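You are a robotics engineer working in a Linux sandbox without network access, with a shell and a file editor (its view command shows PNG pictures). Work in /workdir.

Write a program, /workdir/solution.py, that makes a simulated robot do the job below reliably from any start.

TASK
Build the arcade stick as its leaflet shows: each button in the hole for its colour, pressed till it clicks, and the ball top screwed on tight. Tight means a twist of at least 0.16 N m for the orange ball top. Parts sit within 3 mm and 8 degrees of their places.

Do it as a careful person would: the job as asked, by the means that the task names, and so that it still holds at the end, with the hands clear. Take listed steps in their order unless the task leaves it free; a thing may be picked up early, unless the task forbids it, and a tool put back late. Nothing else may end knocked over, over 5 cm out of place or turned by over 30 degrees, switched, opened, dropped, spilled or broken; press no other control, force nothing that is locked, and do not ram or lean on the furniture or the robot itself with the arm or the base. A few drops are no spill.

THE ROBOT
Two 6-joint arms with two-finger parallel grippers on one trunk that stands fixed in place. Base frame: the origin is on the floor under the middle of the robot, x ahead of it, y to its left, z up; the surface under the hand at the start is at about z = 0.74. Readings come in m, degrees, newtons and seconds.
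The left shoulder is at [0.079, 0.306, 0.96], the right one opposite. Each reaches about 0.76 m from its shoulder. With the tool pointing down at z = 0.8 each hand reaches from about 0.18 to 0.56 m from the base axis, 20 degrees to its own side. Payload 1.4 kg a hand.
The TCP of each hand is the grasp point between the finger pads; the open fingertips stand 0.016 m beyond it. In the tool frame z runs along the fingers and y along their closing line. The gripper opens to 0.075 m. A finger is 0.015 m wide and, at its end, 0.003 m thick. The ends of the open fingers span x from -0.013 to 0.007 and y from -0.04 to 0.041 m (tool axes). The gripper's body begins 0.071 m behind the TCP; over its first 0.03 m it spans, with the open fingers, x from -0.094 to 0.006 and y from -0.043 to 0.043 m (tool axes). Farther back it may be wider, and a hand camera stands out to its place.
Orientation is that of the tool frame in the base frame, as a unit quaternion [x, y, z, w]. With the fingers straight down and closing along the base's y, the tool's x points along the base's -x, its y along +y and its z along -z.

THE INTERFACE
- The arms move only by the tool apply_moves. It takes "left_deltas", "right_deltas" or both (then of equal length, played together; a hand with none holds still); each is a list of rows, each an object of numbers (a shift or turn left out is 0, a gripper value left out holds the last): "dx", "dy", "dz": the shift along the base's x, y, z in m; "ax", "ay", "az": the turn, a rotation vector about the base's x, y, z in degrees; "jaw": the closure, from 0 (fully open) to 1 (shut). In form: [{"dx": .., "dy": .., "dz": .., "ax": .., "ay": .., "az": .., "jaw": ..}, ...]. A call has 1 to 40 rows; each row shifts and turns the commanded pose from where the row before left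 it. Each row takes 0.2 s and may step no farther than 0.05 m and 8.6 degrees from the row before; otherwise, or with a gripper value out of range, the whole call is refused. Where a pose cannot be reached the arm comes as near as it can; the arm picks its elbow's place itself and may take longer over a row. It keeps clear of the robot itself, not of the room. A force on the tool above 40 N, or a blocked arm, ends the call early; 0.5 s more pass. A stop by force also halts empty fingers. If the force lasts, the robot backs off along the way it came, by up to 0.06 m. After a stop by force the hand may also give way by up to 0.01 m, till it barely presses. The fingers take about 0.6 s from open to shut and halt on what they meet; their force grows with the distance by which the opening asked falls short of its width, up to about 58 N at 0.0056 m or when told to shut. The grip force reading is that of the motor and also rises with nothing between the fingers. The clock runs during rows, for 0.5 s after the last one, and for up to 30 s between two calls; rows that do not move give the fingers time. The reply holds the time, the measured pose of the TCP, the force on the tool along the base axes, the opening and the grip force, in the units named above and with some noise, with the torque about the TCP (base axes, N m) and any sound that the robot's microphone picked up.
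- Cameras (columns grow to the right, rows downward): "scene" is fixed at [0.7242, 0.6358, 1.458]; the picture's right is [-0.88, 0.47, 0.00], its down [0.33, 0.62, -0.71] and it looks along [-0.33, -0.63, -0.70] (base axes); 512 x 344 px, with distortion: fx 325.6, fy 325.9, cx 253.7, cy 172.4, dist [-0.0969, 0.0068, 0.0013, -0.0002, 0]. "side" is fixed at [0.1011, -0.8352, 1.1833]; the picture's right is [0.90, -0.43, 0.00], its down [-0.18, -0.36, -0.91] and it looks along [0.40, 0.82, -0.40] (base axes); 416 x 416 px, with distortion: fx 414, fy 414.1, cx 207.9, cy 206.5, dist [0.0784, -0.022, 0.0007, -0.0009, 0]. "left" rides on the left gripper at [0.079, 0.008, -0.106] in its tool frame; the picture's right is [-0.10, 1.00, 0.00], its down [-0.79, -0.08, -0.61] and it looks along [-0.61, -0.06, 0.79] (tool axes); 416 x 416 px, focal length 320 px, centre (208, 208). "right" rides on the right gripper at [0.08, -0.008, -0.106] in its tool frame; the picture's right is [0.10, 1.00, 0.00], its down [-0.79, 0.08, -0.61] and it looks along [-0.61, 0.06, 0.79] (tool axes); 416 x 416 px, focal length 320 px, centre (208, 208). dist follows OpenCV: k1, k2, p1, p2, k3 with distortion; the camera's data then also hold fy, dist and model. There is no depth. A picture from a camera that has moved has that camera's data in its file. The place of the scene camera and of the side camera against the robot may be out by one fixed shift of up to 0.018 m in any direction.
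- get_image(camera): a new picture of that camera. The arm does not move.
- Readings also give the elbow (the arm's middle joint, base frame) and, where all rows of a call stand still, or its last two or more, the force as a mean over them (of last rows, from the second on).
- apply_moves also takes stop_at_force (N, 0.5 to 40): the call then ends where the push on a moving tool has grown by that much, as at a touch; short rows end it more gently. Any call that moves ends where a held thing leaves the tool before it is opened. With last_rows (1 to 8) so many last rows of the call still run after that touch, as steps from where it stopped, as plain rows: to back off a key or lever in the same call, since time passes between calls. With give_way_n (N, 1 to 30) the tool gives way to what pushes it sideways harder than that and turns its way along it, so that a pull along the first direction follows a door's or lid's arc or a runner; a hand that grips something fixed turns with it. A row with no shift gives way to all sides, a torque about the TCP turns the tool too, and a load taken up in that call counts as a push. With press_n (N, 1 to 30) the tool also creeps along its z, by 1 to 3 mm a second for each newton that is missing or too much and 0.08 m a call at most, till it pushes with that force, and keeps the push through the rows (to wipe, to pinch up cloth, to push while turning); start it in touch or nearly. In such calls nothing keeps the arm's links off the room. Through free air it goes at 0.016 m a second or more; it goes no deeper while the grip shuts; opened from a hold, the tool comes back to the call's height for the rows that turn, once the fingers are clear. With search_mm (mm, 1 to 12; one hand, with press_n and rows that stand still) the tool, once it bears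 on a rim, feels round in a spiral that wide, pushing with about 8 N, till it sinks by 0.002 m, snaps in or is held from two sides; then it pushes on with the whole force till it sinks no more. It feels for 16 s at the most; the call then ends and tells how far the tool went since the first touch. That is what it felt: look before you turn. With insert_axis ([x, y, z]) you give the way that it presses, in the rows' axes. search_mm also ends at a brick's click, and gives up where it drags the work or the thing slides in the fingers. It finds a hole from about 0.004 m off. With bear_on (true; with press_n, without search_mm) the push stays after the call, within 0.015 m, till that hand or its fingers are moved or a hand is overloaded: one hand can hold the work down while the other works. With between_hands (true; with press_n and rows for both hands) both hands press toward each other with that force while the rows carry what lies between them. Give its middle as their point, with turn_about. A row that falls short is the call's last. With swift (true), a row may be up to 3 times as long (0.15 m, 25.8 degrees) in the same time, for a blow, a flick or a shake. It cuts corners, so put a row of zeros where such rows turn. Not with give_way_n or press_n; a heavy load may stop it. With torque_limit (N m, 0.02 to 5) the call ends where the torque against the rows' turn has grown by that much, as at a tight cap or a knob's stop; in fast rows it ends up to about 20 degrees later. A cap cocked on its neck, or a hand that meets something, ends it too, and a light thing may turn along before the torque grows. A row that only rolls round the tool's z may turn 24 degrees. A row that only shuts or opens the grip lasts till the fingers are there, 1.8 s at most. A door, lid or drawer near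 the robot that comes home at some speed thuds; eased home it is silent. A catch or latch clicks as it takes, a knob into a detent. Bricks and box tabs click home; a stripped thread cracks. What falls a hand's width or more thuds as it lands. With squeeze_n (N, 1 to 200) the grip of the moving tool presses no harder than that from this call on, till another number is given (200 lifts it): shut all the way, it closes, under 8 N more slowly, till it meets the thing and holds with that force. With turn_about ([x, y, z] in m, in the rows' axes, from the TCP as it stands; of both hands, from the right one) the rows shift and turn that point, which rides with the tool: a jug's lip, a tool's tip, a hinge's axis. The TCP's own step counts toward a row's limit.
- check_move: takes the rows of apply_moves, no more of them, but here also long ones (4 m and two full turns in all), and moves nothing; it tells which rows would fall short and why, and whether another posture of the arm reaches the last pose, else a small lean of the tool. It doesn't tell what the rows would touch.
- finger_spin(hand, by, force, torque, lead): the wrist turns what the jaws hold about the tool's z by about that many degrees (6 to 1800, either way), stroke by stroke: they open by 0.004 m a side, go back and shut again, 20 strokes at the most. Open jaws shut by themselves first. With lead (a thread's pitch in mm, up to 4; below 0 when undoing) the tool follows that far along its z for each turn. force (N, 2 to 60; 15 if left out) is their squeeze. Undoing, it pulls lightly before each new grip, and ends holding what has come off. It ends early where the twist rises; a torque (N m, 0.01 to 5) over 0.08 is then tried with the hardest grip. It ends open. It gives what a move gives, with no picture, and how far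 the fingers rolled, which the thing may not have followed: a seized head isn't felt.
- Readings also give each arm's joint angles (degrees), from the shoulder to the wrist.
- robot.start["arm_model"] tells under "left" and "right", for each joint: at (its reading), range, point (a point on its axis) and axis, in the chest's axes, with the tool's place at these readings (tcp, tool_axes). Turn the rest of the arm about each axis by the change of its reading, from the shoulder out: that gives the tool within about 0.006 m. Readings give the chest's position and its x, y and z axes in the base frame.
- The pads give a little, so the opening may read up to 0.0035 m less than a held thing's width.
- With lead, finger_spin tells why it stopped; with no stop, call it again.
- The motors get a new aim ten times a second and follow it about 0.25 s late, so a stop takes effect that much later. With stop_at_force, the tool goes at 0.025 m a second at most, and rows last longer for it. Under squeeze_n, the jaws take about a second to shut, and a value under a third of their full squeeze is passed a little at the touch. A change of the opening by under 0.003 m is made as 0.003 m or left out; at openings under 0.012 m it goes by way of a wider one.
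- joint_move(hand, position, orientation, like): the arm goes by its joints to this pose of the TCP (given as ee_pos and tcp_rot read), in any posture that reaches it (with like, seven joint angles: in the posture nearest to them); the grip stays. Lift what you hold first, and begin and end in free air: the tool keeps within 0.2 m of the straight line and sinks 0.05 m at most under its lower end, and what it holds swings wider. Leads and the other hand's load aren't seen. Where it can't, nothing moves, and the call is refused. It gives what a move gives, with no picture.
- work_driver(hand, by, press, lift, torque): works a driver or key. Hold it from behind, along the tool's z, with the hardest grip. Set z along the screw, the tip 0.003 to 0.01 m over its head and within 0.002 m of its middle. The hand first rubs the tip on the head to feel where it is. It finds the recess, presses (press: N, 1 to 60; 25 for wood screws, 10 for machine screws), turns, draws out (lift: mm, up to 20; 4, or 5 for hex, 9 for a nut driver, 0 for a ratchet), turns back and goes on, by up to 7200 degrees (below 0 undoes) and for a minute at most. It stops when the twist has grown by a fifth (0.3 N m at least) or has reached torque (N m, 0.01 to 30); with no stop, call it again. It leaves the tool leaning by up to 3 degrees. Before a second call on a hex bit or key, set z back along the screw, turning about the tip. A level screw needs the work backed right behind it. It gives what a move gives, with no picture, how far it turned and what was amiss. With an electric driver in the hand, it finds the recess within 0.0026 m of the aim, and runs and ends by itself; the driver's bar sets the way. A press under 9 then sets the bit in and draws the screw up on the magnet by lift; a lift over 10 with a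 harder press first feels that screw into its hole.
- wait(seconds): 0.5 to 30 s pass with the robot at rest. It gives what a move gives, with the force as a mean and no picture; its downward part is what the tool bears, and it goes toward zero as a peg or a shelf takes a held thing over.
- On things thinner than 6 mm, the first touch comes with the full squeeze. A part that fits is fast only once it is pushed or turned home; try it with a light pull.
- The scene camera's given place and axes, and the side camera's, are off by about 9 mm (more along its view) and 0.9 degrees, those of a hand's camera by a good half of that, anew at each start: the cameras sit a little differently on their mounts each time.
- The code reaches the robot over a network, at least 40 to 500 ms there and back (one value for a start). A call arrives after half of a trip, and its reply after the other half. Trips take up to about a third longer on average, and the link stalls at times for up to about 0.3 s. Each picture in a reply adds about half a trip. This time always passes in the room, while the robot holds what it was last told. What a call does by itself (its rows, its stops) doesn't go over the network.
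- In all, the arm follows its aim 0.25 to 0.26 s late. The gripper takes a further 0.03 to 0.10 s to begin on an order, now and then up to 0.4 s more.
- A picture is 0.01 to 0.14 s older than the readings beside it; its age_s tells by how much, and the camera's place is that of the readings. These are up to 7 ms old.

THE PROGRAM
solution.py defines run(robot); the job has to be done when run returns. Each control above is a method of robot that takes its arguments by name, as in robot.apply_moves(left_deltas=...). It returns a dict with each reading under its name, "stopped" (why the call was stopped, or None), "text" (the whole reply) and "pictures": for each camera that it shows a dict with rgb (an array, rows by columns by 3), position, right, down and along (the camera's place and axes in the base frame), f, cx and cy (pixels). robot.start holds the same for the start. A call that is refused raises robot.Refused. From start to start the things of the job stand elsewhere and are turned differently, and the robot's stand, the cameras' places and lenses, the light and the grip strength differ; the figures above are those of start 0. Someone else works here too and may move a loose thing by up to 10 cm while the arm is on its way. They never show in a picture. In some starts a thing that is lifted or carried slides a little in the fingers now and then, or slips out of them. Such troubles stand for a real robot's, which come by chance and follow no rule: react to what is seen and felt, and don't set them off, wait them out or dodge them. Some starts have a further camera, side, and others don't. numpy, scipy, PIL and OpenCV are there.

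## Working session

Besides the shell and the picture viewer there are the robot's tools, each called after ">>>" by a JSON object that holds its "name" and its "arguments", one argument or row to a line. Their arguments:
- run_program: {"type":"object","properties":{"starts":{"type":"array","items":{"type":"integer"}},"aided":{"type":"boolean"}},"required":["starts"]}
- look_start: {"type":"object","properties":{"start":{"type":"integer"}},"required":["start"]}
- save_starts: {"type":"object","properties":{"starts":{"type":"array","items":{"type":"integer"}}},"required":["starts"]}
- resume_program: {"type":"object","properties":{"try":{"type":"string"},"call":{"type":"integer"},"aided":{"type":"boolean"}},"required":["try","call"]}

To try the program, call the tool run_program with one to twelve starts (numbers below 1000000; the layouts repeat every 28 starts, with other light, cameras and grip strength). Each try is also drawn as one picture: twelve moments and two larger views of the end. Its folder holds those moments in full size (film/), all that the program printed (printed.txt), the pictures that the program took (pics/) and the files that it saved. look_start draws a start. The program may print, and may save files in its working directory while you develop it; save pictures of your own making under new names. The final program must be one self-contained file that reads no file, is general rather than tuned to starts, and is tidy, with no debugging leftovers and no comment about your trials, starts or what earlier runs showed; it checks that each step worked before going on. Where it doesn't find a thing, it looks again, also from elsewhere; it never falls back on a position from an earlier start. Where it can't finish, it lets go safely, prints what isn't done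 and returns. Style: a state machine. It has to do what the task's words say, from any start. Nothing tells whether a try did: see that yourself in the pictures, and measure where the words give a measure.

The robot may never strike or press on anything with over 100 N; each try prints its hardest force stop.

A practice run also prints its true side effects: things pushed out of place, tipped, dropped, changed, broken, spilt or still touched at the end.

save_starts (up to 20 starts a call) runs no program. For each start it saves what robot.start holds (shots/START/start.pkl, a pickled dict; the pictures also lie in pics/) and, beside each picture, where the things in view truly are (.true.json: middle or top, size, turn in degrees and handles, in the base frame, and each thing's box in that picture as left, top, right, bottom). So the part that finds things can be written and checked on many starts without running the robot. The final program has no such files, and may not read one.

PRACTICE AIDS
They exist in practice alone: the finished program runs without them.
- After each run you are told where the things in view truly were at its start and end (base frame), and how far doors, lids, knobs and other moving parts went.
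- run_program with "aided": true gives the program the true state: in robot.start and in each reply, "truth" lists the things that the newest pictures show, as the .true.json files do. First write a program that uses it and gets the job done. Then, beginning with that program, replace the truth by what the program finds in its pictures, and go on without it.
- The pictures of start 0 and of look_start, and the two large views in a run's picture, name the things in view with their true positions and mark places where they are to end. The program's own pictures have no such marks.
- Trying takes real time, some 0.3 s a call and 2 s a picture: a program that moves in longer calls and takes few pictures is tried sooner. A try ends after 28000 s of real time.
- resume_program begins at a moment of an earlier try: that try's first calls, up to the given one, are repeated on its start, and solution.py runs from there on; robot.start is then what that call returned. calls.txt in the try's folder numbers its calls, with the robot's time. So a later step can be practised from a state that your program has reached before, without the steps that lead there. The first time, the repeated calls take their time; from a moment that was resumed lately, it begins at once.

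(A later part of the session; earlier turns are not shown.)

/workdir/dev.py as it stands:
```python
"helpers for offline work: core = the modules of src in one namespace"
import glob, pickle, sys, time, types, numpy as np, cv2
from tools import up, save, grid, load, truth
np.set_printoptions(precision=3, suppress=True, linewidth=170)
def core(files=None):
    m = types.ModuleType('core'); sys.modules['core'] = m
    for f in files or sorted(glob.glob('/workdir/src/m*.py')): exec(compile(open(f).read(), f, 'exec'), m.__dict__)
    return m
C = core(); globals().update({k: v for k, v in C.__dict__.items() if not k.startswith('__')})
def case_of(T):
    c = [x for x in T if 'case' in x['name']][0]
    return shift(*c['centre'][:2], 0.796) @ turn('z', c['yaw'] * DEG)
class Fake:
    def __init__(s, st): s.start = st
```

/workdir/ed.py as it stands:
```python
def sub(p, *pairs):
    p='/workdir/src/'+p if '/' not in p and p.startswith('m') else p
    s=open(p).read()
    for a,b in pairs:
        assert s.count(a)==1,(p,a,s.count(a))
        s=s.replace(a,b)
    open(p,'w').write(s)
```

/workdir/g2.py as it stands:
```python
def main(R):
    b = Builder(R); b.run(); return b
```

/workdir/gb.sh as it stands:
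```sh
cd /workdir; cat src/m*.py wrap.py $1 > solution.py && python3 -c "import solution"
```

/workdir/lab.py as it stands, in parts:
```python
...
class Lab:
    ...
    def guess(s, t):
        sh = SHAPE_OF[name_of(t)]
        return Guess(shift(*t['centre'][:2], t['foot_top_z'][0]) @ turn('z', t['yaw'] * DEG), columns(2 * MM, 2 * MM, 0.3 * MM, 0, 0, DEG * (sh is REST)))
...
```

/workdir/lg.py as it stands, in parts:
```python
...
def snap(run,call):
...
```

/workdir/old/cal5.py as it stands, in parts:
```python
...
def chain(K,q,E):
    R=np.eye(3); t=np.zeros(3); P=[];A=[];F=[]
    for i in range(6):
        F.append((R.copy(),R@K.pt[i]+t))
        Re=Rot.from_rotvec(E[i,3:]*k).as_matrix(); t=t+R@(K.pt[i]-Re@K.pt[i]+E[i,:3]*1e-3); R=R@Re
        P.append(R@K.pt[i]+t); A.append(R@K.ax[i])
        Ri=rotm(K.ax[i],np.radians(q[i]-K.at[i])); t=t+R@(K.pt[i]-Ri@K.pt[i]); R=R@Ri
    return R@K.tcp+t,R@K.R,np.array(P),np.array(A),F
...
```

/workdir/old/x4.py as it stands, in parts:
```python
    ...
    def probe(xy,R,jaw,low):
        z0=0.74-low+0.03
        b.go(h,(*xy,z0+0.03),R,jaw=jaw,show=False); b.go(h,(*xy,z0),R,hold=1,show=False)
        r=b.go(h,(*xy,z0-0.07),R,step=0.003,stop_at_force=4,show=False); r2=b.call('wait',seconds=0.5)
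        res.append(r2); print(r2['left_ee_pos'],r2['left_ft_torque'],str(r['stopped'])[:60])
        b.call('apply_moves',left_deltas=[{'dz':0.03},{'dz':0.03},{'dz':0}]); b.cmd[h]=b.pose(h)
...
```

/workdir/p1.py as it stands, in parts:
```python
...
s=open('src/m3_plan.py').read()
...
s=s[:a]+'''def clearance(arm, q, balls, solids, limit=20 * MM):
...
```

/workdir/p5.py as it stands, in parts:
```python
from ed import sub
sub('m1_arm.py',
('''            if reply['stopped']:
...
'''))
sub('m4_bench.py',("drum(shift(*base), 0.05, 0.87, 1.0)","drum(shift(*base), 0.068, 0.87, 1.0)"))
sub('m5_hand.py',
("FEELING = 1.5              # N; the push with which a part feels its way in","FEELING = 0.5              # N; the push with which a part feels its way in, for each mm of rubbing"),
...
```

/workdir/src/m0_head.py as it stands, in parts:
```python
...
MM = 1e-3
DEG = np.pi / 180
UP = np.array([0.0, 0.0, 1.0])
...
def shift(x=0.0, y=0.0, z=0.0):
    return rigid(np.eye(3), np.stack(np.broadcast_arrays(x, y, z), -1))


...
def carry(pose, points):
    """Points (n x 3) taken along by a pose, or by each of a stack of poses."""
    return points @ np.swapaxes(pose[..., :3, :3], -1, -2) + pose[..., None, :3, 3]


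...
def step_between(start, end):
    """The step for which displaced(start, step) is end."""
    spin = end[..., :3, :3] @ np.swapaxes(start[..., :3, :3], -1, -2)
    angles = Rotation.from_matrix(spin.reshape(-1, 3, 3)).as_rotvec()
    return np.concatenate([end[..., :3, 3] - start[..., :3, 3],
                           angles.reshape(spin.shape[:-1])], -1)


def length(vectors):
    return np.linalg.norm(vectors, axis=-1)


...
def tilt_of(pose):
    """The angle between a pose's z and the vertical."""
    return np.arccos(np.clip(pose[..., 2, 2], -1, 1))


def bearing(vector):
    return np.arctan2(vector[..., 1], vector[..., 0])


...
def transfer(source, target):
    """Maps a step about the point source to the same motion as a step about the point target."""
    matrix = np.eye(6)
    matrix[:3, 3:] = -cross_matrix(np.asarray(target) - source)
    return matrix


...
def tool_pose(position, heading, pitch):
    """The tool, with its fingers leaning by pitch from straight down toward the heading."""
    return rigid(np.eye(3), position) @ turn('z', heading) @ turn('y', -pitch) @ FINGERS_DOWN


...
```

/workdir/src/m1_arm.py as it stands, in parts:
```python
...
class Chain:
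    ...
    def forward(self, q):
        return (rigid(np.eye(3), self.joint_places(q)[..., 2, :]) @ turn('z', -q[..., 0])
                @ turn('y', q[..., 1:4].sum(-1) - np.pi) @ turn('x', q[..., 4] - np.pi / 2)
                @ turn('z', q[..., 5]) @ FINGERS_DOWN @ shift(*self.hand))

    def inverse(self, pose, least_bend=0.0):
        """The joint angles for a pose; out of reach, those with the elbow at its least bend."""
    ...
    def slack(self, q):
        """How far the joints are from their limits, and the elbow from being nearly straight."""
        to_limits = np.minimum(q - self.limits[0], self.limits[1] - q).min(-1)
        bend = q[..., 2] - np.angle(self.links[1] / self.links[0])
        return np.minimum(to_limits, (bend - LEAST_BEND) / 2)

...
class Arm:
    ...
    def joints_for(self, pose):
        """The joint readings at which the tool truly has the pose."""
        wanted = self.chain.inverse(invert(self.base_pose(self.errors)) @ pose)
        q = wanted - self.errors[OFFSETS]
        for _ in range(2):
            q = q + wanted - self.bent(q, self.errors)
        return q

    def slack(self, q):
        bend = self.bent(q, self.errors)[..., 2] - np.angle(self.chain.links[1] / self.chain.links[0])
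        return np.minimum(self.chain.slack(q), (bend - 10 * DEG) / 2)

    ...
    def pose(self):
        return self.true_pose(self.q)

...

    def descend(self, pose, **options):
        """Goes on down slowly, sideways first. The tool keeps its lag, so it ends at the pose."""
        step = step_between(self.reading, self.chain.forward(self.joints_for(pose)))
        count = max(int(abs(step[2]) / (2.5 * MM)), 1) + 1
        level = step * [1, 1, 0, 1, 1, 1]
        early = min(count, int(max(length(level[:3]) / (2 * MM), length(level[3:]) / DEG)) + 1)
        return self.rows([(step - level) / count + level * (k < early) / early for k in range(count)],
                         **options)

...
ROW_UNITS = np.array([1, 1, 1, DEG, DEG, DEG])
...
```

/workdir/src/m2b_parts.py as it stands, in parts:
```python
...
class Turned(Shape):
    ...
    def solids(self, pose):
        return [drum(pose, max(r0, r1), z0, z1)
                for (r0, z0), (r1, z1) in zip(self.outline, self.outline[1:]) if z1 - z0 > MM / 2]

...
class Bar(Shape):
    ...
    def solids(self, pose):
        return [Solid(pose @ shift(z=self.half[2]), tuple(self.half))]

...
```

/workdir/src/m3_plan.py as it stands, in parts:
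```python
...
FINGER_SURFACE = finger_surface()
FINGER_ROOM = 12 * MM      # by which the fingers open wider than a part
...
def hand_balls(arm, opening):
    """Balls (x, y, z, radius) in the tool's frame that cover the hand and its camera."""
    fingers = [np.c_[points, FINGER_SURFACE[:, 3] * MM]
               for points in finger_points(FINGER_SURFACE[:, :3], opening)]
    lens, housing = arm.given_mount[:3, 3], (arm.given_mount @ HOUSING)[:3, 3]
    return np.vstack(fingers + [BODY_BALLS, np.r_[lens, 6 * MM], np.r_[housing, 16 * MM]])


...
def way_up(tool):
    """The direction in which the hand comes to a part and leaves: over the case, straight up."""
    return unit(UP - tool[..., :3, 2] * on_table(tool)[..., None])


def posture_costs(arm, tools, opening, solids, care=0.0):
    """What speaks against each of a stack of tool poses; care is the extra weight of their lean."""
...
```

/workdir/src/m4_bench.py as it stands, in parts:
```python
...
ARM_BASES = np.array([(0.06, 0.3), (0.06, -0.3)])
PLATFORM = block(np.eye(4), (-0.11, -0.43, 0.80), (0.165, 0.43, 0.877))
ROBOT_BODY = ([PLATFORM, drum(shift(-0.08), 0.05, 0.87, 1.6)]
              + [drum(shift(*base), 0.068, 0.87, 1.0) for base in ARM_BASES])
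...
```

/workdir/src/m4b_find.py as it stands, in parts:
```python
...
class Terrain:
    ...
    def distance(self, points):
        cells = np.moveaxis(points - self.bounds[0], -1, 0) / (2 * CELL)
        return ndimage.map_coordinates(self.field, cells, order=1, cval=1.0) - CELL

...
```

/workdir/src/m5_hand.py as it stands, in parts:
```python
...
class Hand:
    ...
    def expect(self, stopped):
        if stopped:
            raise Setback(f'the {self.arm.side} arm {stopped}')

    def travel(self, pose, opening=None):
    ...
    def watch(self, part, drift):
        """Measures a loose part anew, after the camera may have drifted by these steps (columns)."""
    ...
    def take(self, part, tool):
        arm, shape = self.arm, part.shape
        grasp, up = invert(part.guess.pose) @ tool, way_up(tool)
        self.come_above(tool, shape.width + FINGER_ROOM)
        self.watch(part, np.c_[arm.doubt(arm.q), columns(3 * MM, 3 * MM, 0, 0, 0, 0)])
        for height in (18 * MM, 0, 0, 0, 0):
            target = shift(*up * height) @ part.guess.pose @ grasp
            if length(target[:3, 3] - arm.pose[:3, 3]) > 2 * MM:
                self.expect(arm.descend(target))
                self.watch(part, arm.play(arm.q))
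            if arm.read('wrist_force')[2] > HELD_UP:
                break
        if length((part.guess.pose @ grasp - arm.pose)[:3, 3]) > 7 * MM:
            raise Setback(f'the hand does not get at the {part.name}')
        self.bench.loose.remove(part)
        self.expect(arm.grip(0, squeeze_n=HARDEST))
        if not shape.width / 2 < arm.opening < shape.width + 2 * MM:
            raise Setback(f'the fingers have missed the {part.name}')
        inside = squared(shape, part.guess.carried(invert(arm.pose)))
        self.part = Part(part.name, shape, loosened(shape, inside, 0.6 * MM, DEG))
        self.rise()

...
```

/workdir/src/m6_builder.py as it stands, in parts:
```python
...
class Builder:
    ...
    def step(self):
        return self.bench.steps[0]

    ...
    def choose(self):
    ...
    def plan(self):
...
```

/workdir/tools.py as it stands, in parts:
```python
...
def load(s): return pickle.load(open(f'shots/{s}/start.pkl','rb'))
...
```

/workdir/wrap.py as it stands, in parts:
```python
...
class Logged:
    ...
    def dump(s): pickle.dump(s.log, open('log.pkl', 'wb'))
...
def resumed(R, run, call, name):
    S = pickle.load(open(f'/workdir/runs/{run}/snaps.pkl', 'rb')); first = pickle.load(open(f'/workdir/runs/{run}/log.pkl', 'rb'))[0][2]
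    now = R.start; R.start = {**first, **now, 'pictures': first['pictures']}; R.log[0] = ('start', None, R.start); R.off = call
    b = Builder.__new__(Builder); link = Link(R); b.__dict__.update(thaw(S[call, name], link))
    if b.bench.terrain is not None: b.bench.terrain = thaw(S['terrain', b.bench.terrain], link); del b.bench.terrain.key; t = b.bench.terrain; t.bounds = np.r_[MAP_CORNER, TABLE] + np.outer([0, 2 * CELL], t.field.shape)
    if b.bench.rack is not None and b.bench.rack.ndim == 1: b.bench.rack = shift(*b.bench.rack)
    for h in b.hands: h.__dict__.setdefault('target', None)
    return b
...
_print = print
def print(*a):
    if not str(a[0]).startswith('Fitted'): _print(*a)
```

View /workdir/v/a.png

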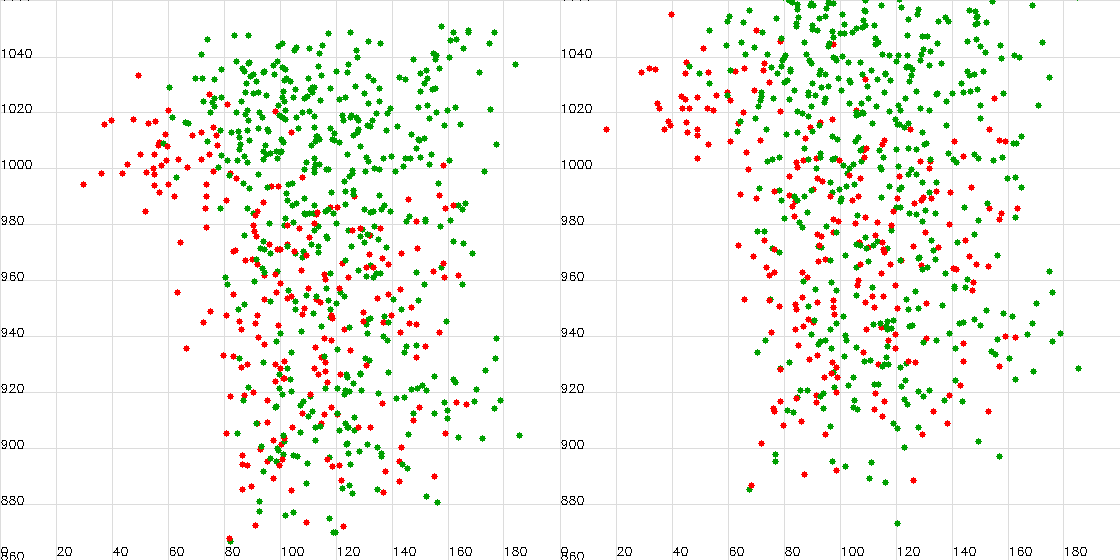

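```bash
cd /workdir && cat > t76.py <<'EOF'
from lg import *
O=pickle.load(open('runs/042_start77/probe.pkl','rb'))
b=snap('038_start77',177); arm=b.hands[0].arm
T=np.array([o[0] for o in O]); Q=np.array([o[1] for o in O]); room=np.array([o[2] for o in O]); bad=np.array(['short' in o[3] for o in O])
G=np.array(list(itertools.product(np.arange(-100,111,10),np.arange(-50,51,10),np.arange(-200,21,10))))*MM
P=carry(T,G)  # n x g x 3
sh=arm.chain.base+np.c_[arm.chain.shoulder.real*np.cos(-Q[:,0]),arm.chain.shoulder.real*np.sin(-Q[:,0]),np.full(len(Q),arm.chain.shoulder.imag)]
D={'platform':PLATFORM.distance(P),'shoulder':length(P-sh[:,None])}
for top in (0.9,0.93,0.96,0.99):
    c=P-arm.chain.base; D['axis%.2f'%top]=np.hypot(length(c[...,:2]),np.maximum(c[...,2]-top,0))
left=bad.copy()
for it in range(6):
    best=[]
    for k,d in D.items():
        thr=d[~bad].min(0); n=((d<thr)&left[:,None]).sum(0); g=n.argmax(); best.append((n[g],k,g,thr[g]))
    n,k,g,thr=max(best); print(n,k,G[g]*1e3,'thr %.1f'%(thr*1e3),'left',left.sum(), [(x[0],x[1]) for x in best]); left&=~(D[k][:,g]<thr)
EOF
python3 t76.py
```

```text
61 platform [-20. -20. -40.] thr 29.5 left 219 [(np.int64(61), 'platform'), (np.int64(37), 'shoulder'), (np.int64(29), 'axis0.90'), (np.int64(34), 'axis0.93'), (np.int64(31), 'axis0.96'), (np.int64(29), 'axis0.99')]
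49 platform [  0.  30. -10.] thr 9.5 left 158 [(np.int64(49), 'platform'), (np.int64(36), 'shoulder'), (np.int64(26), 'axis0.90'), (np.int64(31), 'axis0.93'), (np.int64(31), 'axis0.96'), (np.int64(29), 'axis0.99')]
33 shoulder [  90.   10. -100.] thr 60.0 left 109 [(np.int64(17), 'platform'), (np.int64(33), 'shoulder'), (np.int64(23), 'axis0.90'), (np.int64(29), 'axis0.93'), (np.int64(28), 'axis0.96'), (np.int64(26), 'axis0.99')]
17 platform [ 10. -40.   0.] thr -2.4 left 76 [(np.int64(17), 'platform'), (np.int64(7), 'shoulder'), (np.int64(7), 'axis0.90'), (np.int64(7), 'axis0.93'), (np.int64(6), 'axis0.96'), (np.int64(6), 'axis0.99')]
13 platform [  0.  40. -50.] thr 16.3 left 59 [(np.int64(13), 'platform'), (np.int64(7), 'shoulder'), (np.int64(7), 'axis0.90'), (np.int64(7), 'axis0.93'), (np.int64(6), 'axis0.96'), (np.int64(6), 'axis0.99')]
7 shoulder [ 70.   0. -60.] thr 47.7 left 46 [(np.int64(6), 'platform'), (np.int64(7), 'shoulder'), (np.int64(7), 'axis0.90'), (np.int64(7), 'axis0.93'), (np.int64(6), 'axis0.96'), (np.int64(6), 'axis0.99')]
```

```bash
cd /workdir && cat > t77.py <<'EOF'
from lg import *
O=pickle.load(open('runs/042_start77/probe.pkl','rb'))
b=snap('038_start77',177); arm=b.hands[0].arm
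T=np.array([o[0] for o in O]); Q=np.array([o[1] for o in O]); bad=np.array(['short' in o[3] for o in O])
B=hand_balls(arm,0.075); P=carry(T,B[:,:3])
for name,sol in (('platform',[PLATFORM]),('all',ROBOT_BODY)):
    d=np.min([s.distance(P) for s in sol],0)-B[:,3]; room=d.min(1)
    print(name,[('%.0f'%(lo*1e3), int(((room>=lo)&(room<lo+0.003)).sum()), int(bad[(room>=lo)&(room<lo+0.003)].sum())) for lo in np.arange(-0.012,0.024,0.003)])
for i in np.flatnonzero(bad&(room>0.002)): print('%.1f'%(room[i]*1e3),B[d[i].argmin()]*1e3,P[i,d[i].argmin()]*1e3,O[i][3][-90:][:50])
for call in (168,177,211):
    b=snap('038_start77',call); arm=b.hands[0].arm
    b.choose(); b.slides[b.progress]=9; b.plan(); t=b.transfer.take
    B=hand_balls(arm,0.0457)
    print(call,bearing(-t[:3,0])/DEG,180-tilt_of(t)/DEG,b.transfer.cost,[round(1e3*(PLATFORM.distance(carry(arm.chain.forward(arm.joints_for(shift(*way_up(t)*h)@t)),B[:,:3]))-B[:,3]).min(),1) for h in np.arange(0,0.07,0.01)])
    print(arm.chain.forward(arm.joints_for(t))[:3,3],t[:3,3])
EOF
python3 t77.py
```

```text
platform [('-12', 41, 30), ('-9', 29, 18), ('-6', 44, 15), ('-3', 33, 6), ('-0', 44, 5), ('3', 46, 11), ('6', 37, 4), ('9', 42, 4), ('12', 40, 2), ('15', 32, 3), ('18', 39, 1), ('21', 41, 4), ('24', 30, 1)]
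all [('-12', 47, 33), ('-9', 40, 22), ('-6', 50, 17), ('-3', 39, 8), ('-0', 54, 7), ('3', 49, 7), ('6', 37, 2), ('9', 51, 7), ('12', 38, 0), ('15', 31, 1), ('18', 37, 0), ('21', 33, 0), ('24', 24, 0)]
11.3 [  79.5    7.8 -106.3    6. ] [  85.625  269.624 1017.283]  from here; it does with the tool turned by [-3.0,
11.0 [  79.5    7.8 -106.3    6. ] [147.506 383.994 894.028] body; short by 0.091 m and 29.0 degrees; another p
4.1 [  6.5    45.7   -14.      1.604] [105.715 435.719 803.767] rom here; it does with the tool turned by [-19.0, 
4.5 [ 6.5 37.5 16.   0. ] [146.542 434.526 817.686]  body; short by 0.028 m and 9.0 degrees; another p
4.5 [-7.  40.5 16.   0. ] [144.439 208.612 881.51 ]  from here; it does with the tool turned by [-1.0,
10.4 [  79.5    7.8 -106.3    6. ] [ 100.201  334.836 1016.424] from here; it does with the tool turned by [-15.0,
7.5 [ 6.5 37.5 16.   0. ] [137.98  437.466 833.251] body; short by 0.037 m and 12.0 degrees; another p
17.7 [-7.  40.5 16.   0. ] [137.822 364.954 894.697]  from here; it does with the tool turned by [-14.0
2.6 [  79.5    7.8 -106.3    6. ] [ 114.091  317.218 1008.562] from here; it does with the tool turned by [-14.0,
4.3 [  44.    0. -125.   12.] [157.099 430.147 893.295] body; short by 0.076 m and 19.0 degrees; another p
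9.9 [ 6.5 40.5 16.   0. ] [105.975 439.945 810.415] body; short by 0.081 m and 30.0 degrees; another p
2.3 [  94.133    9.225 -125.27    16.   ] [107.856 371.867 909.906] body; short by 0.119 m and 32.0 degrees; another p
2.7 [-7.  40.5 16.   0. ] [117.166 398.7   879.736]  from here; it does with the tool turned by [-15.0
9.2 [  6.5    37.5   -24.      2.547] [145.931 441.738 802.226]  body; short by 0.043 m and 9.0 degrees; another p
9.9 [  79.5    7.8 -106.3    6. ] [  95.23   311.99  1015.856]  from here; it does with the tool turned by [-5.0,
6.7 [ 6.5 40.5 16.   0. ] [100.055 436.71  839.162] body; short by 0.062 m and 24.0 degrees; another p
4.9 [-7.  37.5 16.   0. ] [164.656 228.853 881.934] e from here; it does with the tool turned by [3.0,
4.3 [ 6.5 37.5 16.   0. ] [137.943 434.298 824.672] body; short by 0.034 m and 10.0 degrees; another p
4.5 [  6.5    45.7   -14.      1.604] [133.288 436.149 803.666] rom here; it does with the tool turned by [-10.0, 
11.7 [  79.5    7.8 -106.3    6. ] [ 100.7    324.727 1017.665]  from here; it does with the tool turned by [-15.0
168 -25.806055215046836 19.99999999999997 11.172815226682626 [np.float64(1.5), np.float64(2.5), np.float64(2.7), np.float64(1.1), np.float64(0.9), np.float64(2.5), np.float64(4.2), np.float64(5.8)]
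[0.182 0.308 0.777] [0.183 0.307 0.774]
177 -25.806055215046836 19.99999999999997 17.172815226682626 [np.float64(1.5), np.float64(2.5), np.float64(2.7), np.float64(1.1), np.float64(0.9), np.float64(2.5), np.float64(4.2), np.float64(5.8)]
[0.182 0.308 0.777] [0.183 0.307 0.774]
211 -25.806055215046836 25.0 21.7150566776073 [np.float64(4.5), np.float64(4.7), np.float64(3.4), np.float64(2.7), np.float64(2.5), np.float64(4.5), np.float64(6.6), np.float64(8.6)]
[0.183 0.308 0.777] [0.184 0.307 0.773]
```

```bash
cd /workdir && cat > e14.py <<'EOF'
def main(R):
    b = resumed(R, '038_start77', 177, 'choose')
    hand = b.hands[0]; arm = hand.arm; arm.in_step = False
    hand.travel(tool_pose([0.24, 0.3, 0.84], 0, -20 * DEG), 0.046)
    rng = np.random.default_rng(1); out = []
    while len(out) < 1500:
        t = tool_pose([rng.uniform(0.172, 0.21), rng.uniform(0.24, 0.36), 0.775], rng.uniform(-45, 45) * DEG, rng.uniform(-32, -5) * DEG)
        t = shift(*way_up(t) * rng.uniform(0, 0.09)) @ t
        q = arm.chain.inverse(t)
        if arm.chain.slack(q) < DEG: continue
        B = hand_balls(arm, 0.046); room = (np.min([s.distance(carry(t, B[:, :3])) for s in ROBOT_BODY], 0) - B[:, 3]).min()
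        if not -0.02 < room < 0.012: continue
        mid = shift(x=0.05) @ t
        rows = [dict(zip(('dx', 'dy', 'dz', 'ax', 'ay', 'az'), (s / ROW_UNITS).round(4).tolist())) for s in (step_between(arm.command, mid), step_between(mid, t))]
        try: rep = R.r.check_move(left_deltas=rows)
        except R.Refused as e: rep = {'text': 'REFUSED ' + str(e)}
        out.append((t, q, room, rep['text']))
    pickle.dump(out, open('probe.pkl', 'wb'))
    for o in out[:4]: _print(round(o[2], 3), o[3][:200])
    return b
EOF
sh gb.sh e14.py
```

```text
(no output)
```

>>> {"name": "resume_program", "arguments": {
  "try": "038_start77",
  "call": 177,
  "aided": true
}}

```text
start 77: the program ran to its end; ended at 562 s after 1504 calls; force stops 0; side effects: none; picture: runs/043_start77/film.png
truly, at the start (base frame, m): grey arcade stick case middle [0.365, 0.374, 0.789], turned -41.0 degrees; black shaft cover middle [0.314, 0.648, 0.755], turned -115.0 degrees; white dust washer middle [0.213, 0.618, 0.755], turned -21.0 degrees; wooden palm rest middle [0.168, 0.795, 0.748], turned 38.0 degrees; red arcade button middle [0.535, 0.258, 0.756], turned -37.0 degrees; yellow arcade button middle [0.158, 0.465, 0.756], turned -17.0 degrees; green arcade button middle [0.234, 0.234, 0.756], turned -64.0 degrees; blue arcade button middle [0.432, 0.117, 0.756], turned -94.0 degrees; green arcade button middle [-0.02, 0.569, 0.756], turned -46.0 degrees; blue arcade button middle [0.479, 0.474, 0.756], turned -63.0 degrees; red arcade button middle [0.599, 0.296, 0.756], turned -5.0 degrees; yellow arcade button middle [0.181, 0.309, 0.756], turned 46.0 degrees; small white arcade button middle [0.519, 0.077, 0.756], turned -131.0 degrees; small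 purple arcade button middle [0.419, 0.56, 0.756], turned 179.0 degrees; orange ball top middle [0.292, 0.552, 0.757], turned 124.0 degrees; lever parts board middle [0.203, 0.592, 0.747], turned -21.0 degrees
truly, at the end (base frame, m): grey arcade stick case middle [0.365, 0.374, 0.789], turned -41.0 degrees; black shaft cover middle [0.314, 0.648, 0.755], turned -115.0 degrees; white dust washer middle [0.213, 0.618, 0.755], turned -21.0 degrees; wooden palm rest middle [0.168, 0.795, 0.748], turned 38.0 degrees; red arcade button middle [0.375, 0.394, 0.791], turned -75.0 degrees; yellow arcade button middle [0.158, 0.465, 0.756], turned -17.0 degrees; green arcade button middle [0.234, 0.234, 0.756], turned -64.0 degrees; blue arcade button middle [0.432, 0.117, 0.756], turned -94.0 degrees; green arcade button middle [-0.02, 0.569, 0.756], turned -46.0 degrees; blue arcade button middle [0.479, 0.474, 0.756], turned -63.0 degrees; red arcade button middle [0.599, 0.296, 0.756], turned -5.0 degrees; yellow arcade button middle [0.181, 0.309, 0.756], turned 46.0 degrees; small white arcade button middle [0.321, 0.514, 0.791], turned -168.0 degrees; small purple arcade button middle [0.37, 0.471, 0.791], turned 175.0 degrees; orange ball top middle [0.292, 0.552, 0.757], turned 124.0 degrees; lever parts board middle [0.203, 0.592, 0.747], turned -21.0 degrees
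-0.002 every row is in reach
0.011 every row is in reach
0.001 every row is in reach
-0.019 left hand would fall short: row 2 (row 2: the arm would meet the robot's body; short by 0.006 m and 0.0 degrees; no clear posture reaches the last pose from here; it does with the tool turned by [-10.
calls 179 clock 395 real 101 setbacks {3: 1} off: ['yellow button 245/0', 'green button 243/0', 'blue button 162/0', 'green button 175/0', 'blue button 163/0', 'red button 88/0', 'yellow button 266/0', 'shaft cover 208/0', 'dust washer 197/0', 'ball top 137/115', 'palm rest 503/0']; worst of the rest 0.8 []
```

```bash
cd /workdir && cat > t76.py <<'EOF'
from lg import *
O=pickle.load(open('runs/043_start77/probe.pkl','rb'))
O=[o for o in O if 'row 1' not in o[3] and 'rows 1' not in o[3]]
b=snap('038_start77',177); arm=b.hands[0].arm
T=np.array([o[0] for o in O]); Q=np.array([o[1] for o in O]); room=np.array([o[2] for o in O]); bad=np.array(['short' in o[3] for o in O])
print(len(O),[('%.0f'%(lo*1e3), int(((room>=lo)&(room<lo+0.003)).sum()), int(bad[(room>=lo)&(room<lo+0.003)].sum())) for lo in np.arange(-0.021,0.012,0.003)])
G=np.array(list(itertools.product(np.arange(-40,111,5),np.arange(-40,41,5),np.arange(-150,21,5))))*MM
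P=carry(T,G).astype(np.float32)
sh=arm.chain.base+np.c_[arm.chain.shoulder.real*np.cos(-Q[:,0]),arm.chain.shoulder.real*np.sin(-Q[:,0]),np.full(len(Q),arm.chain.shoulder.imag)]
D={'platform':PLATFORM.distance(P),'shoulder':length(P-sh[:,None])}
for top in (0.9,0.93,0.96,0.99):
    c=P-arm.chain.base; D['axis%.2f'%top]=np.hypot(length(c[...,:2]),np.maximum(c[...,2]-top,0))
left=bad.copy()
for it in range(5):
    best=[]
    for k,d in D.items():
        thr=d[~bad].min(0); n=((d<thr)&left[:,None]).sum(0); g=n.argmax(); best.append((n[g],k,g,thr[g]))
    n,k,g,thr=max(best); print(n,k,G[g]*1e3,'thr %.1f'%(thr*1e3),'left',left.sum(), [(int(x[0]),x[1]) for x in best]); left&=~(D[k][:,g]<thr)
EOF
python3 t76.py
```

```text
1500 [('-21', 35, 30), ('-18', 64, 53), ('-15', 79, 52), ('-12', 110, 59), ('-9', 127, 47), ('-6', 144, 43), ('-3', 161, 8), ('-0', 174, 0), ('3', 223, 0), ('6', 195, 0), ('9', 188, 0)]
143 platform [-40.   0.  -5.] thr 51.0 left 292 [(143, 'platform'), (60, 'shoulder'), (46, 'axis0.90'), (46, 'axis0.93'), (46, 'axis0.96'), (46, 'axis0.99')]
50 shoulder [  85.   10. -120.] thr 60.6 left 149 [(15, 'platform'), (50, 'shoulder'), (8, 'axis0.90'), (8, 'axis0.93'), (15, 'axis0.96'), (24, 'axis0.99')]
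20 shoulder [ 80.   5. -90.] thr 59.7 left 99 [(14, 'platform'), (20, 'shoulder'), (8, 'axis0.90'), (8, 'axis0.93'), (8, 'axis0.96'), (10, 'axis0.99')]
14 platform [-40. -40. -85.] thr 43.3 left 79 [(14, 'platform'), (9, 'shoulder'), (8, 'axis0.90'), (8, 'axis0.93'), (8, 'axis0.96'), (8, 'axis0.99')]
11 platform [-10.  10.   5.] thr 20.7 left 65 [(11, 'platform'), (9, 'shoulder'), (6, 'axis0.90'), (6, 'axis0.93'), (6, 'axis0.96'), (6, 'axis0.99')]
```

```bash
cd /workdir && cat > t78.py <<'EOF'
from lg import *
O=pickle.load(open('runs/043_start77/probe.pkl','rb'))
b=snap('038_start77',168); arm=b.hands[0].arm
T=np.array([o[0] for o in O]); Q=np.array([o[1] for o in O]); bad=np.array(['short' in o[3] for o in O])
B=hand_balls(arm,0.046); P=carry(T,B[:,:3]); n=2*len(FINGER_SURFACE)
dp=PLATFORM.distance(P)-B[:,3]; fing=dp[:,:n].min(1); body=dp[:,n:-2].min(1); camp=dp[:,-2:].min(1)
dd=np.min([s.distance(P) for s in ROBOT_BODY[2:]],0)-B[:,3]; lens,hous,rest=dd[:,-2],dd[:,-1],dd[:,:-2].min(1)
X=dict(fing=fing,body=body,camp=camp,lens=lens,hous=hous,rest=rest)
for k,v in X.items():
    others=np.min([w for j,w in X.items() if j!=k and not (k in('lens','hous') and j in('lens','hous'))],0)>0
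    print(k,[('%.0f'%(lo*1e3), int((m:=others&(v>=lo)&(v<lo+0.003)).sum()), int(bad[m].sum())) for lo in np.arange(-0.021,0.009,0.003)])
b.choose(); part=b.part
for lean in (15,20,25,30):
  for head in (-40,-25,-10,5,20):
    t=tool_pose([0.183,0.307,0.774],head*DEG,-lean*DEG)
    R=arm.chain.forward(arm.joints_for(np.array([shift(*way_up(t)*h)@t for h in np.arange(0,0.06,0.01)]))); P=carry(R,B[:,:3])
    dp=PLATFORM.distance(P)-B[:,3]; dd=np.min([s.distance(P) for s in ROBOT_BODY[2:]],0)-B[:,3]
    print(lean,head,np.round(1e3*np.array([dp[:,:n].min(),dp[:,n:-2].min(),dp[:,-2:].min(),dd[:,-2].min(),dd[:,-1].min()]),1), 'slack %.1f'%(arm.slack(arm.joints_for(t))/DEG))
EOF
python3 t78.py
```

```text
fing [('-21', 0, 0), ('-18', 1, 1), ('-15', 5, 5), ('-12', 22, 21), ('-9', 41, 34), ('-6', 65, 35), ('-3', 91, 8), ('-0', 100, 0), ('3', 153, 0), ('6', 153, 0)]
body [('-21', 0, 0), ('-18', 0, 0), ('-15', 0, 0), ('-12', 0, 0), ('-9', 0, 0), ('-6', 0, 0), ('-3', 0, 0), ('-0', 0, 0), ('3', 4, 0), ('6', 2, 0)]
camp [('-21', 0, 0), ('-18', 0, 0), ('-15', 0, 0), ('-12', 0, 0), ('-9', 0, 0), ('-6', 0, 0), ('-3', 0, 0), ('-0', 0, 0), ('3', 0, 0), ('6', 0, 0)]
lens [('-21', 0, 0), ('-18', 0, 0), ('-15', 0, 0), ('-12', 0, 0), ('-9', 0, 0), ('-6', 1, 1), ('-3', 2, 2), ('-0', 31, 26), ('3', 36, 20), ('6', 63, 30)]
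hous [('-21', 16, 13), ('-18', 36, 28), ('-15', 45, 23), ('-12', 66, 19), ('-9', 58, 2), ('-6', 54, 0), ('-3', 65, 0), ('-0', 81, 0), ('3', 102, 0), ('6', 93, 0)]
rest [('-21', 0, 0), ('-18', 0, 0), ('-15', 0, 0), ('-12', 0, 0), ('-9', 0, 0), ('-6', 0, 0), ('-3', 0, 0), ('-0', 0, 0), ('3', 0, 0), ('6', 0, 0)]
15 -40 [-10.5  -0.   17.   34.5  24. ] slack 27.4
15 -25 [-0.1 11.5 18.  22.   8.8] slack 29.6
15 -10 [ 6.7 21.5 18.7 11.7 -4.2] slack 31.0
15 5 [ 10.1  23.   19.3   5.1 -12.8] slack 31.4
15 20 [  3.9  16.2  19.7   3.8 -14.6] slack 30.8
20 -40 [-7.2  5.6 21.4 39.5 29.1] slack 31.2
20 -25 [ 1.2 18.3 22.3 29.8 17.2] slack 33.7
20 -10 [ 6.8 28.9 23.  21.7  7.2] slack 35.2
20 5 [10.3 29.3 23.5 16.3  0.4] slack 35.7
20 20 [ 4.6 23.1 23.9 14.6 -1.9] slack 35.1
25 -40 [-4.1 11.1 26.1 45.6 35.6] slack 35.0
25 -25 [ 1.9 24.7 25.7 38.4 26.9] slack 37.8
25 -10 [ 6.3 34.3 26.3 32.3 19.5] slack 39.4
25 5 [ 9.9 34.4 26.8 28.  14.1] slack 40.0
25 20 [ 4.6 29.8 27.1 25.9 11.4] slack 39.3
30 -40 [-2.4 16.3 31.9 52.5 43.3] slack 38.9
30 -25 [ 0.9 30.9 30.7 47.7 37.5] slack 41.9
30 -10 [ 6.6 40.6 30.  43.3 32.3] slack 40.5
30 5 [10.  40.6 29.8 39.8 28. ] slack 40.0
30 20 [ 4.1 36.1 29.8 37.5 25.1] slack 40.6
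```

```bash
cd /workdir && cat > t79.py <<'EOF'
from lg import *
for call in (168,211):
  b=snap('038_start77',call); arm=b.hands[0].arm; b.choose(); part=b.part; arm.shunned=[]
  print(call,b.bench.case[:2,3],bearing(b.bench.case[:3,0])/DEG, part.place, part.guess.pose[:3,2])
  B=hand_balls(arm,part.shape.width+FINGER_ROOM); S=b.bench.solids(part)
  for lean in (15,20,25,30):
    for head in (-25,-10,5,20):
      t=tool_pose([0.183,0.307,0.774],head*DEG,-lean*DEG)
      R=np.array([shift(*way_up(t)*h)@t for h in (0,0.02,0.05)]); P=carry(R,B[:,:3])
      D=np.array([(s.distance(P)-B[:,3]).min(0) for s in S]); o=np.argsort(D.min(1))[:2]
      print(lean,head,'%.1f'%posture_costs(arm,t[None],part.shape.width+FINGER_ROOM,S)[0],[(type(S[k]).__name__[0]+('case' if getattr(S[k],'half',(0,))[0]==0.15 else 'plat' if S[k] is PLATFORM else str(k)),round(D[k].min()*1e3,1),(B[D[k].argmin()]*1e3).round().tolist()) for k in o])
EOF
python3 t79.py
```

```text
168 [0.363 0.374] -40.645510444032844 [0.179 0.309 0.762] [0. 0. 1.]
15 -25 8.7 [('Splat', np.float64(-0.4), [7.0, -45.0, -48.0, 5.0]), ('S73', np.float64(0.1), [94.0, 9.0, -125.0, 16.0])]
15 -10 inf [('S73', np.float64(-12.1), [94.0, 9.0, -125.0, 16.0]), ('Scase', np.float64(-0.5), [-77.0, 36.0, -48.0, 5.0])]
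15 5 inf [('S73', np.float64(-19.1), [94.0, 9.0, -125.0, 16.0]), ('Scase', np.float64(-7.1), [-63.0, 33.0, -36.0, 4.0])]
15 20 inf [('S73', np.float64(-19.0), [94.0, 9.0, -125.0, 16.0]), ('Scase', np.float64(-7.1), [-63.0, 33.0, -36.0, 4.0])]
20 -25 7.6 [('Scase', np.float64(0.6), [-92.0, 36.0, -60.0, 5.0]), ('Splat', np.float64(2.5), [7.0, -36.0, -24.0, 3.0])]
20 -10 inf [('Scase', np.float64(-8.1), [-77.0, 36.0, -48.0, 5.0]), ('S73', np.float64(-0.8), [94.0, 9.0, -125.0, 16.0])]
20 5 inf [('Scase', np.float64(-9.6), [-63.0, 33.0, -36.0, 4.0]), ('S73', np.float64(-6.3), [94.0, 9.0, -125.0, 16.0])]
20 20 inf [('Scase', np.float64(-13.3), [-63.0, 33.0, -36.0, 4.0]), ('S73', np.float64(-7.0), [94.0, 9.0, -125.0, 16.0])]
25 -25 inf [('Scase', np.float64(-0.7), [-92.0, 36.0, -60.0, 5.0]), ('Splat', np.float64(4.4), [7.0, -36.0, -24.0, 3.0])]
25 -10 inf [('Scase', np.float64(-13.2), [-77.0, 36.0, -48.0, 5.0]), ('S73', np.float64(11.2), [94.0, 9.0, -125.0, 16.0])]
25 5 inf [('Scase', np.float64(-16.0), [-77.0, 36.0, -48.0, 5.0]), ('S73', np.float64(6.9), [94.0, 9.0, -125.0, 16.0])]
25 20 inf [('Scase', np.float64(-16.0), [-77.0, 36.0, -48.0, 5.0]), ('S51', np.float64(-4.8), [-72.0, 28.0, -94.0, 33.0])]
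30 -25 inf [('Scase', np.float64(-6.8), [-72.0, 28.0, -94.0, 33.0]), ('S16', np.float64(-1.6), [-63.0, -33.0, -36.0, 4.0])]
30 -10 inf [('Scase', np.float64(-21.0), [-92.0, 36.0, -60.0, 5.0]), ('S14', np.float64(12.7), [-63.0, -33.0, -36.0, 4.0])]
30 5 inf [('Scase', np.float64(-23.9), [-77.0, 36.0, -48.0, 5.0]), ('S51', np.float64(6.0), [-44.0, 28.0, -94.0, 33.0])]
30 20 inf [('Scase', np.float64(-23.9), [-77.0, 36.0, -48.0, 5.0]), ('S51', np.float64(-9.5), [-72.0, 28.0, -94.0, 33.0])]
211 [0.377 0.378] -45.55664019601814 [0.179 0.309 0.762] [0. 0. 1.]
15 -25 8.7 [('Splat', np.float64(-0.4), [7.0, -45.0, -48.0, 5.0]), ('S73', np.float64(0.1), [94.0, 9.0, -125.0, 16.0])]
15 -10 inf [('S73', np.float64(-12.1), [94.0, 9.0, -125.0, 16.0]), ('Scase', np.float64(4.7), [-77.0, 36.0, -48.0, 5.0])]
15 5 inf [('S73', np.float64(-19.1), [94.0, 9.0, -125.0, 16.0]), ('Scase', np.float64(-0.5), [-77.0, 36.0, -48.0, 5.0])]
15 20 inf [('S73', np.float64(-19.0), [94.0, 9.0, -125.0, 16.0]), ('Scase', np.float64(-0.5), [-77.0, 36.0, -48.0, 5.0])]
20 -25 5.3 [('Splat', np.float64(2.5), [7.0, -36.0, -24.0, 3.0]), ('S73', np.float64(8.3), [94.0, 9.0, -125.0, 16.0])]
20 -10 inf [('Scase', np.float64(-2.1), [-92.0, 36.0, -60.0, 5.0]), ('S73', np.float64(-0.8), [94.0, 9.0, -125.0, 16.0])]
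20 5 inf [('Scase', np.float64(-8.1), [-77.0, 36.0, -48.0, 5.0]), ('S73', np.float64(-6.3), [94.0, 9.0, -125.0, 16.0])]
20 20 inf [('Scase', np.float64(-8.1), [-77.0, 36.0, -48.0, 5.0]), ('S73', np.float64(-7.0), [94.0, 9.0, -125.0, 16.0])]
25 -25 3.6 [('Splat', np.float64(4.4), [7.0, -36.0, -24.0, 3.0]), ('S16', np.float64(4.7), [-63.0, -33.0, -36.0, 4.0])]
25 -10 inf [('Scase', np.float64(-9.5), [-92.0, 36.0, -60.0, 5.0]), ('S73', np.float64(11.2), [94.0, 9.0, -125.0, 16.0])]
25 5 inf [('Scase', np.float64(-11.5), [-92.0, 36.0, -60.0, 5.0]), ('S73', np.float64(6.9), [94.0, 9.0, -125.0, 16.0])]
25 20 inf [('Scase', np.float64(-13.8), [-77.0, 36.0, -48.0, 5.0]), ('S51', np.float64(-6.2), [-72.0, 28.0, -94.0, 33.0])]
30 -25 inf [('S16', np.float64(-1.6), [-63.0, -33.0, -36.0, 4.0]), ('Scase', np.float64(0.1), [-72.0, 28.0, -94.0, 33.0])]
30 -10 inf [('Scase', np.float64(-10.0), [-92.0, 36.0, -60.0, 5.0]), ('S14', np.float64(12.7), [-63.0, -33.0, -36.0, 4.0])]
30 5 inf [('Scase', np.float64(-21.0), [-92.0, 36.0, -60.0, 5.0]), ('S51', np.float64(9.8), [-72.0, 28.0, -94.0, 33.0])]
30 20 inf [('Scase', np.float64(-21.0), [-92.0, 36.0, -60.0, 5.0]), ('S51', np.float64(-14.3), [-72.0, 28.0, -94.0, 33.0])]
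```

```bash
cd /workdir && python3 - <<'EOF'
from ed import sub
sub('m1_arm.py', ('''    def descend(self, pose, **options):
        """Goes on down slowly, sideways first. The tool keeps its lag, so it ends at the pose."""
''','''    def descend(self, pose, up=UP, **options):
        """Goes on down slowly, first on to the line that leads up from the pose. The tool keeps
        its lag, so it ends at the pose."""
'''),('''        level = step * [1, 1, 0, 1, 1, 1]
''','''        level = step - np.r_[up * step[2] / up[2], 0, 0, 0]
'''))
sub('m5_hand.py', ('''                self.expect(arm.descend(target))
                self.watch(part, arm.play''','''                self.expect(arm.descend(target, up if height else UP))
                self.watch(part, arm.play'''))
sub('m4_bench.py', ('(0.165, 0.43, 0.877)','(0.168, 0.43, 0.877)'))
EOF
sh gb.sh g2.py
```

```text
(no output)
```

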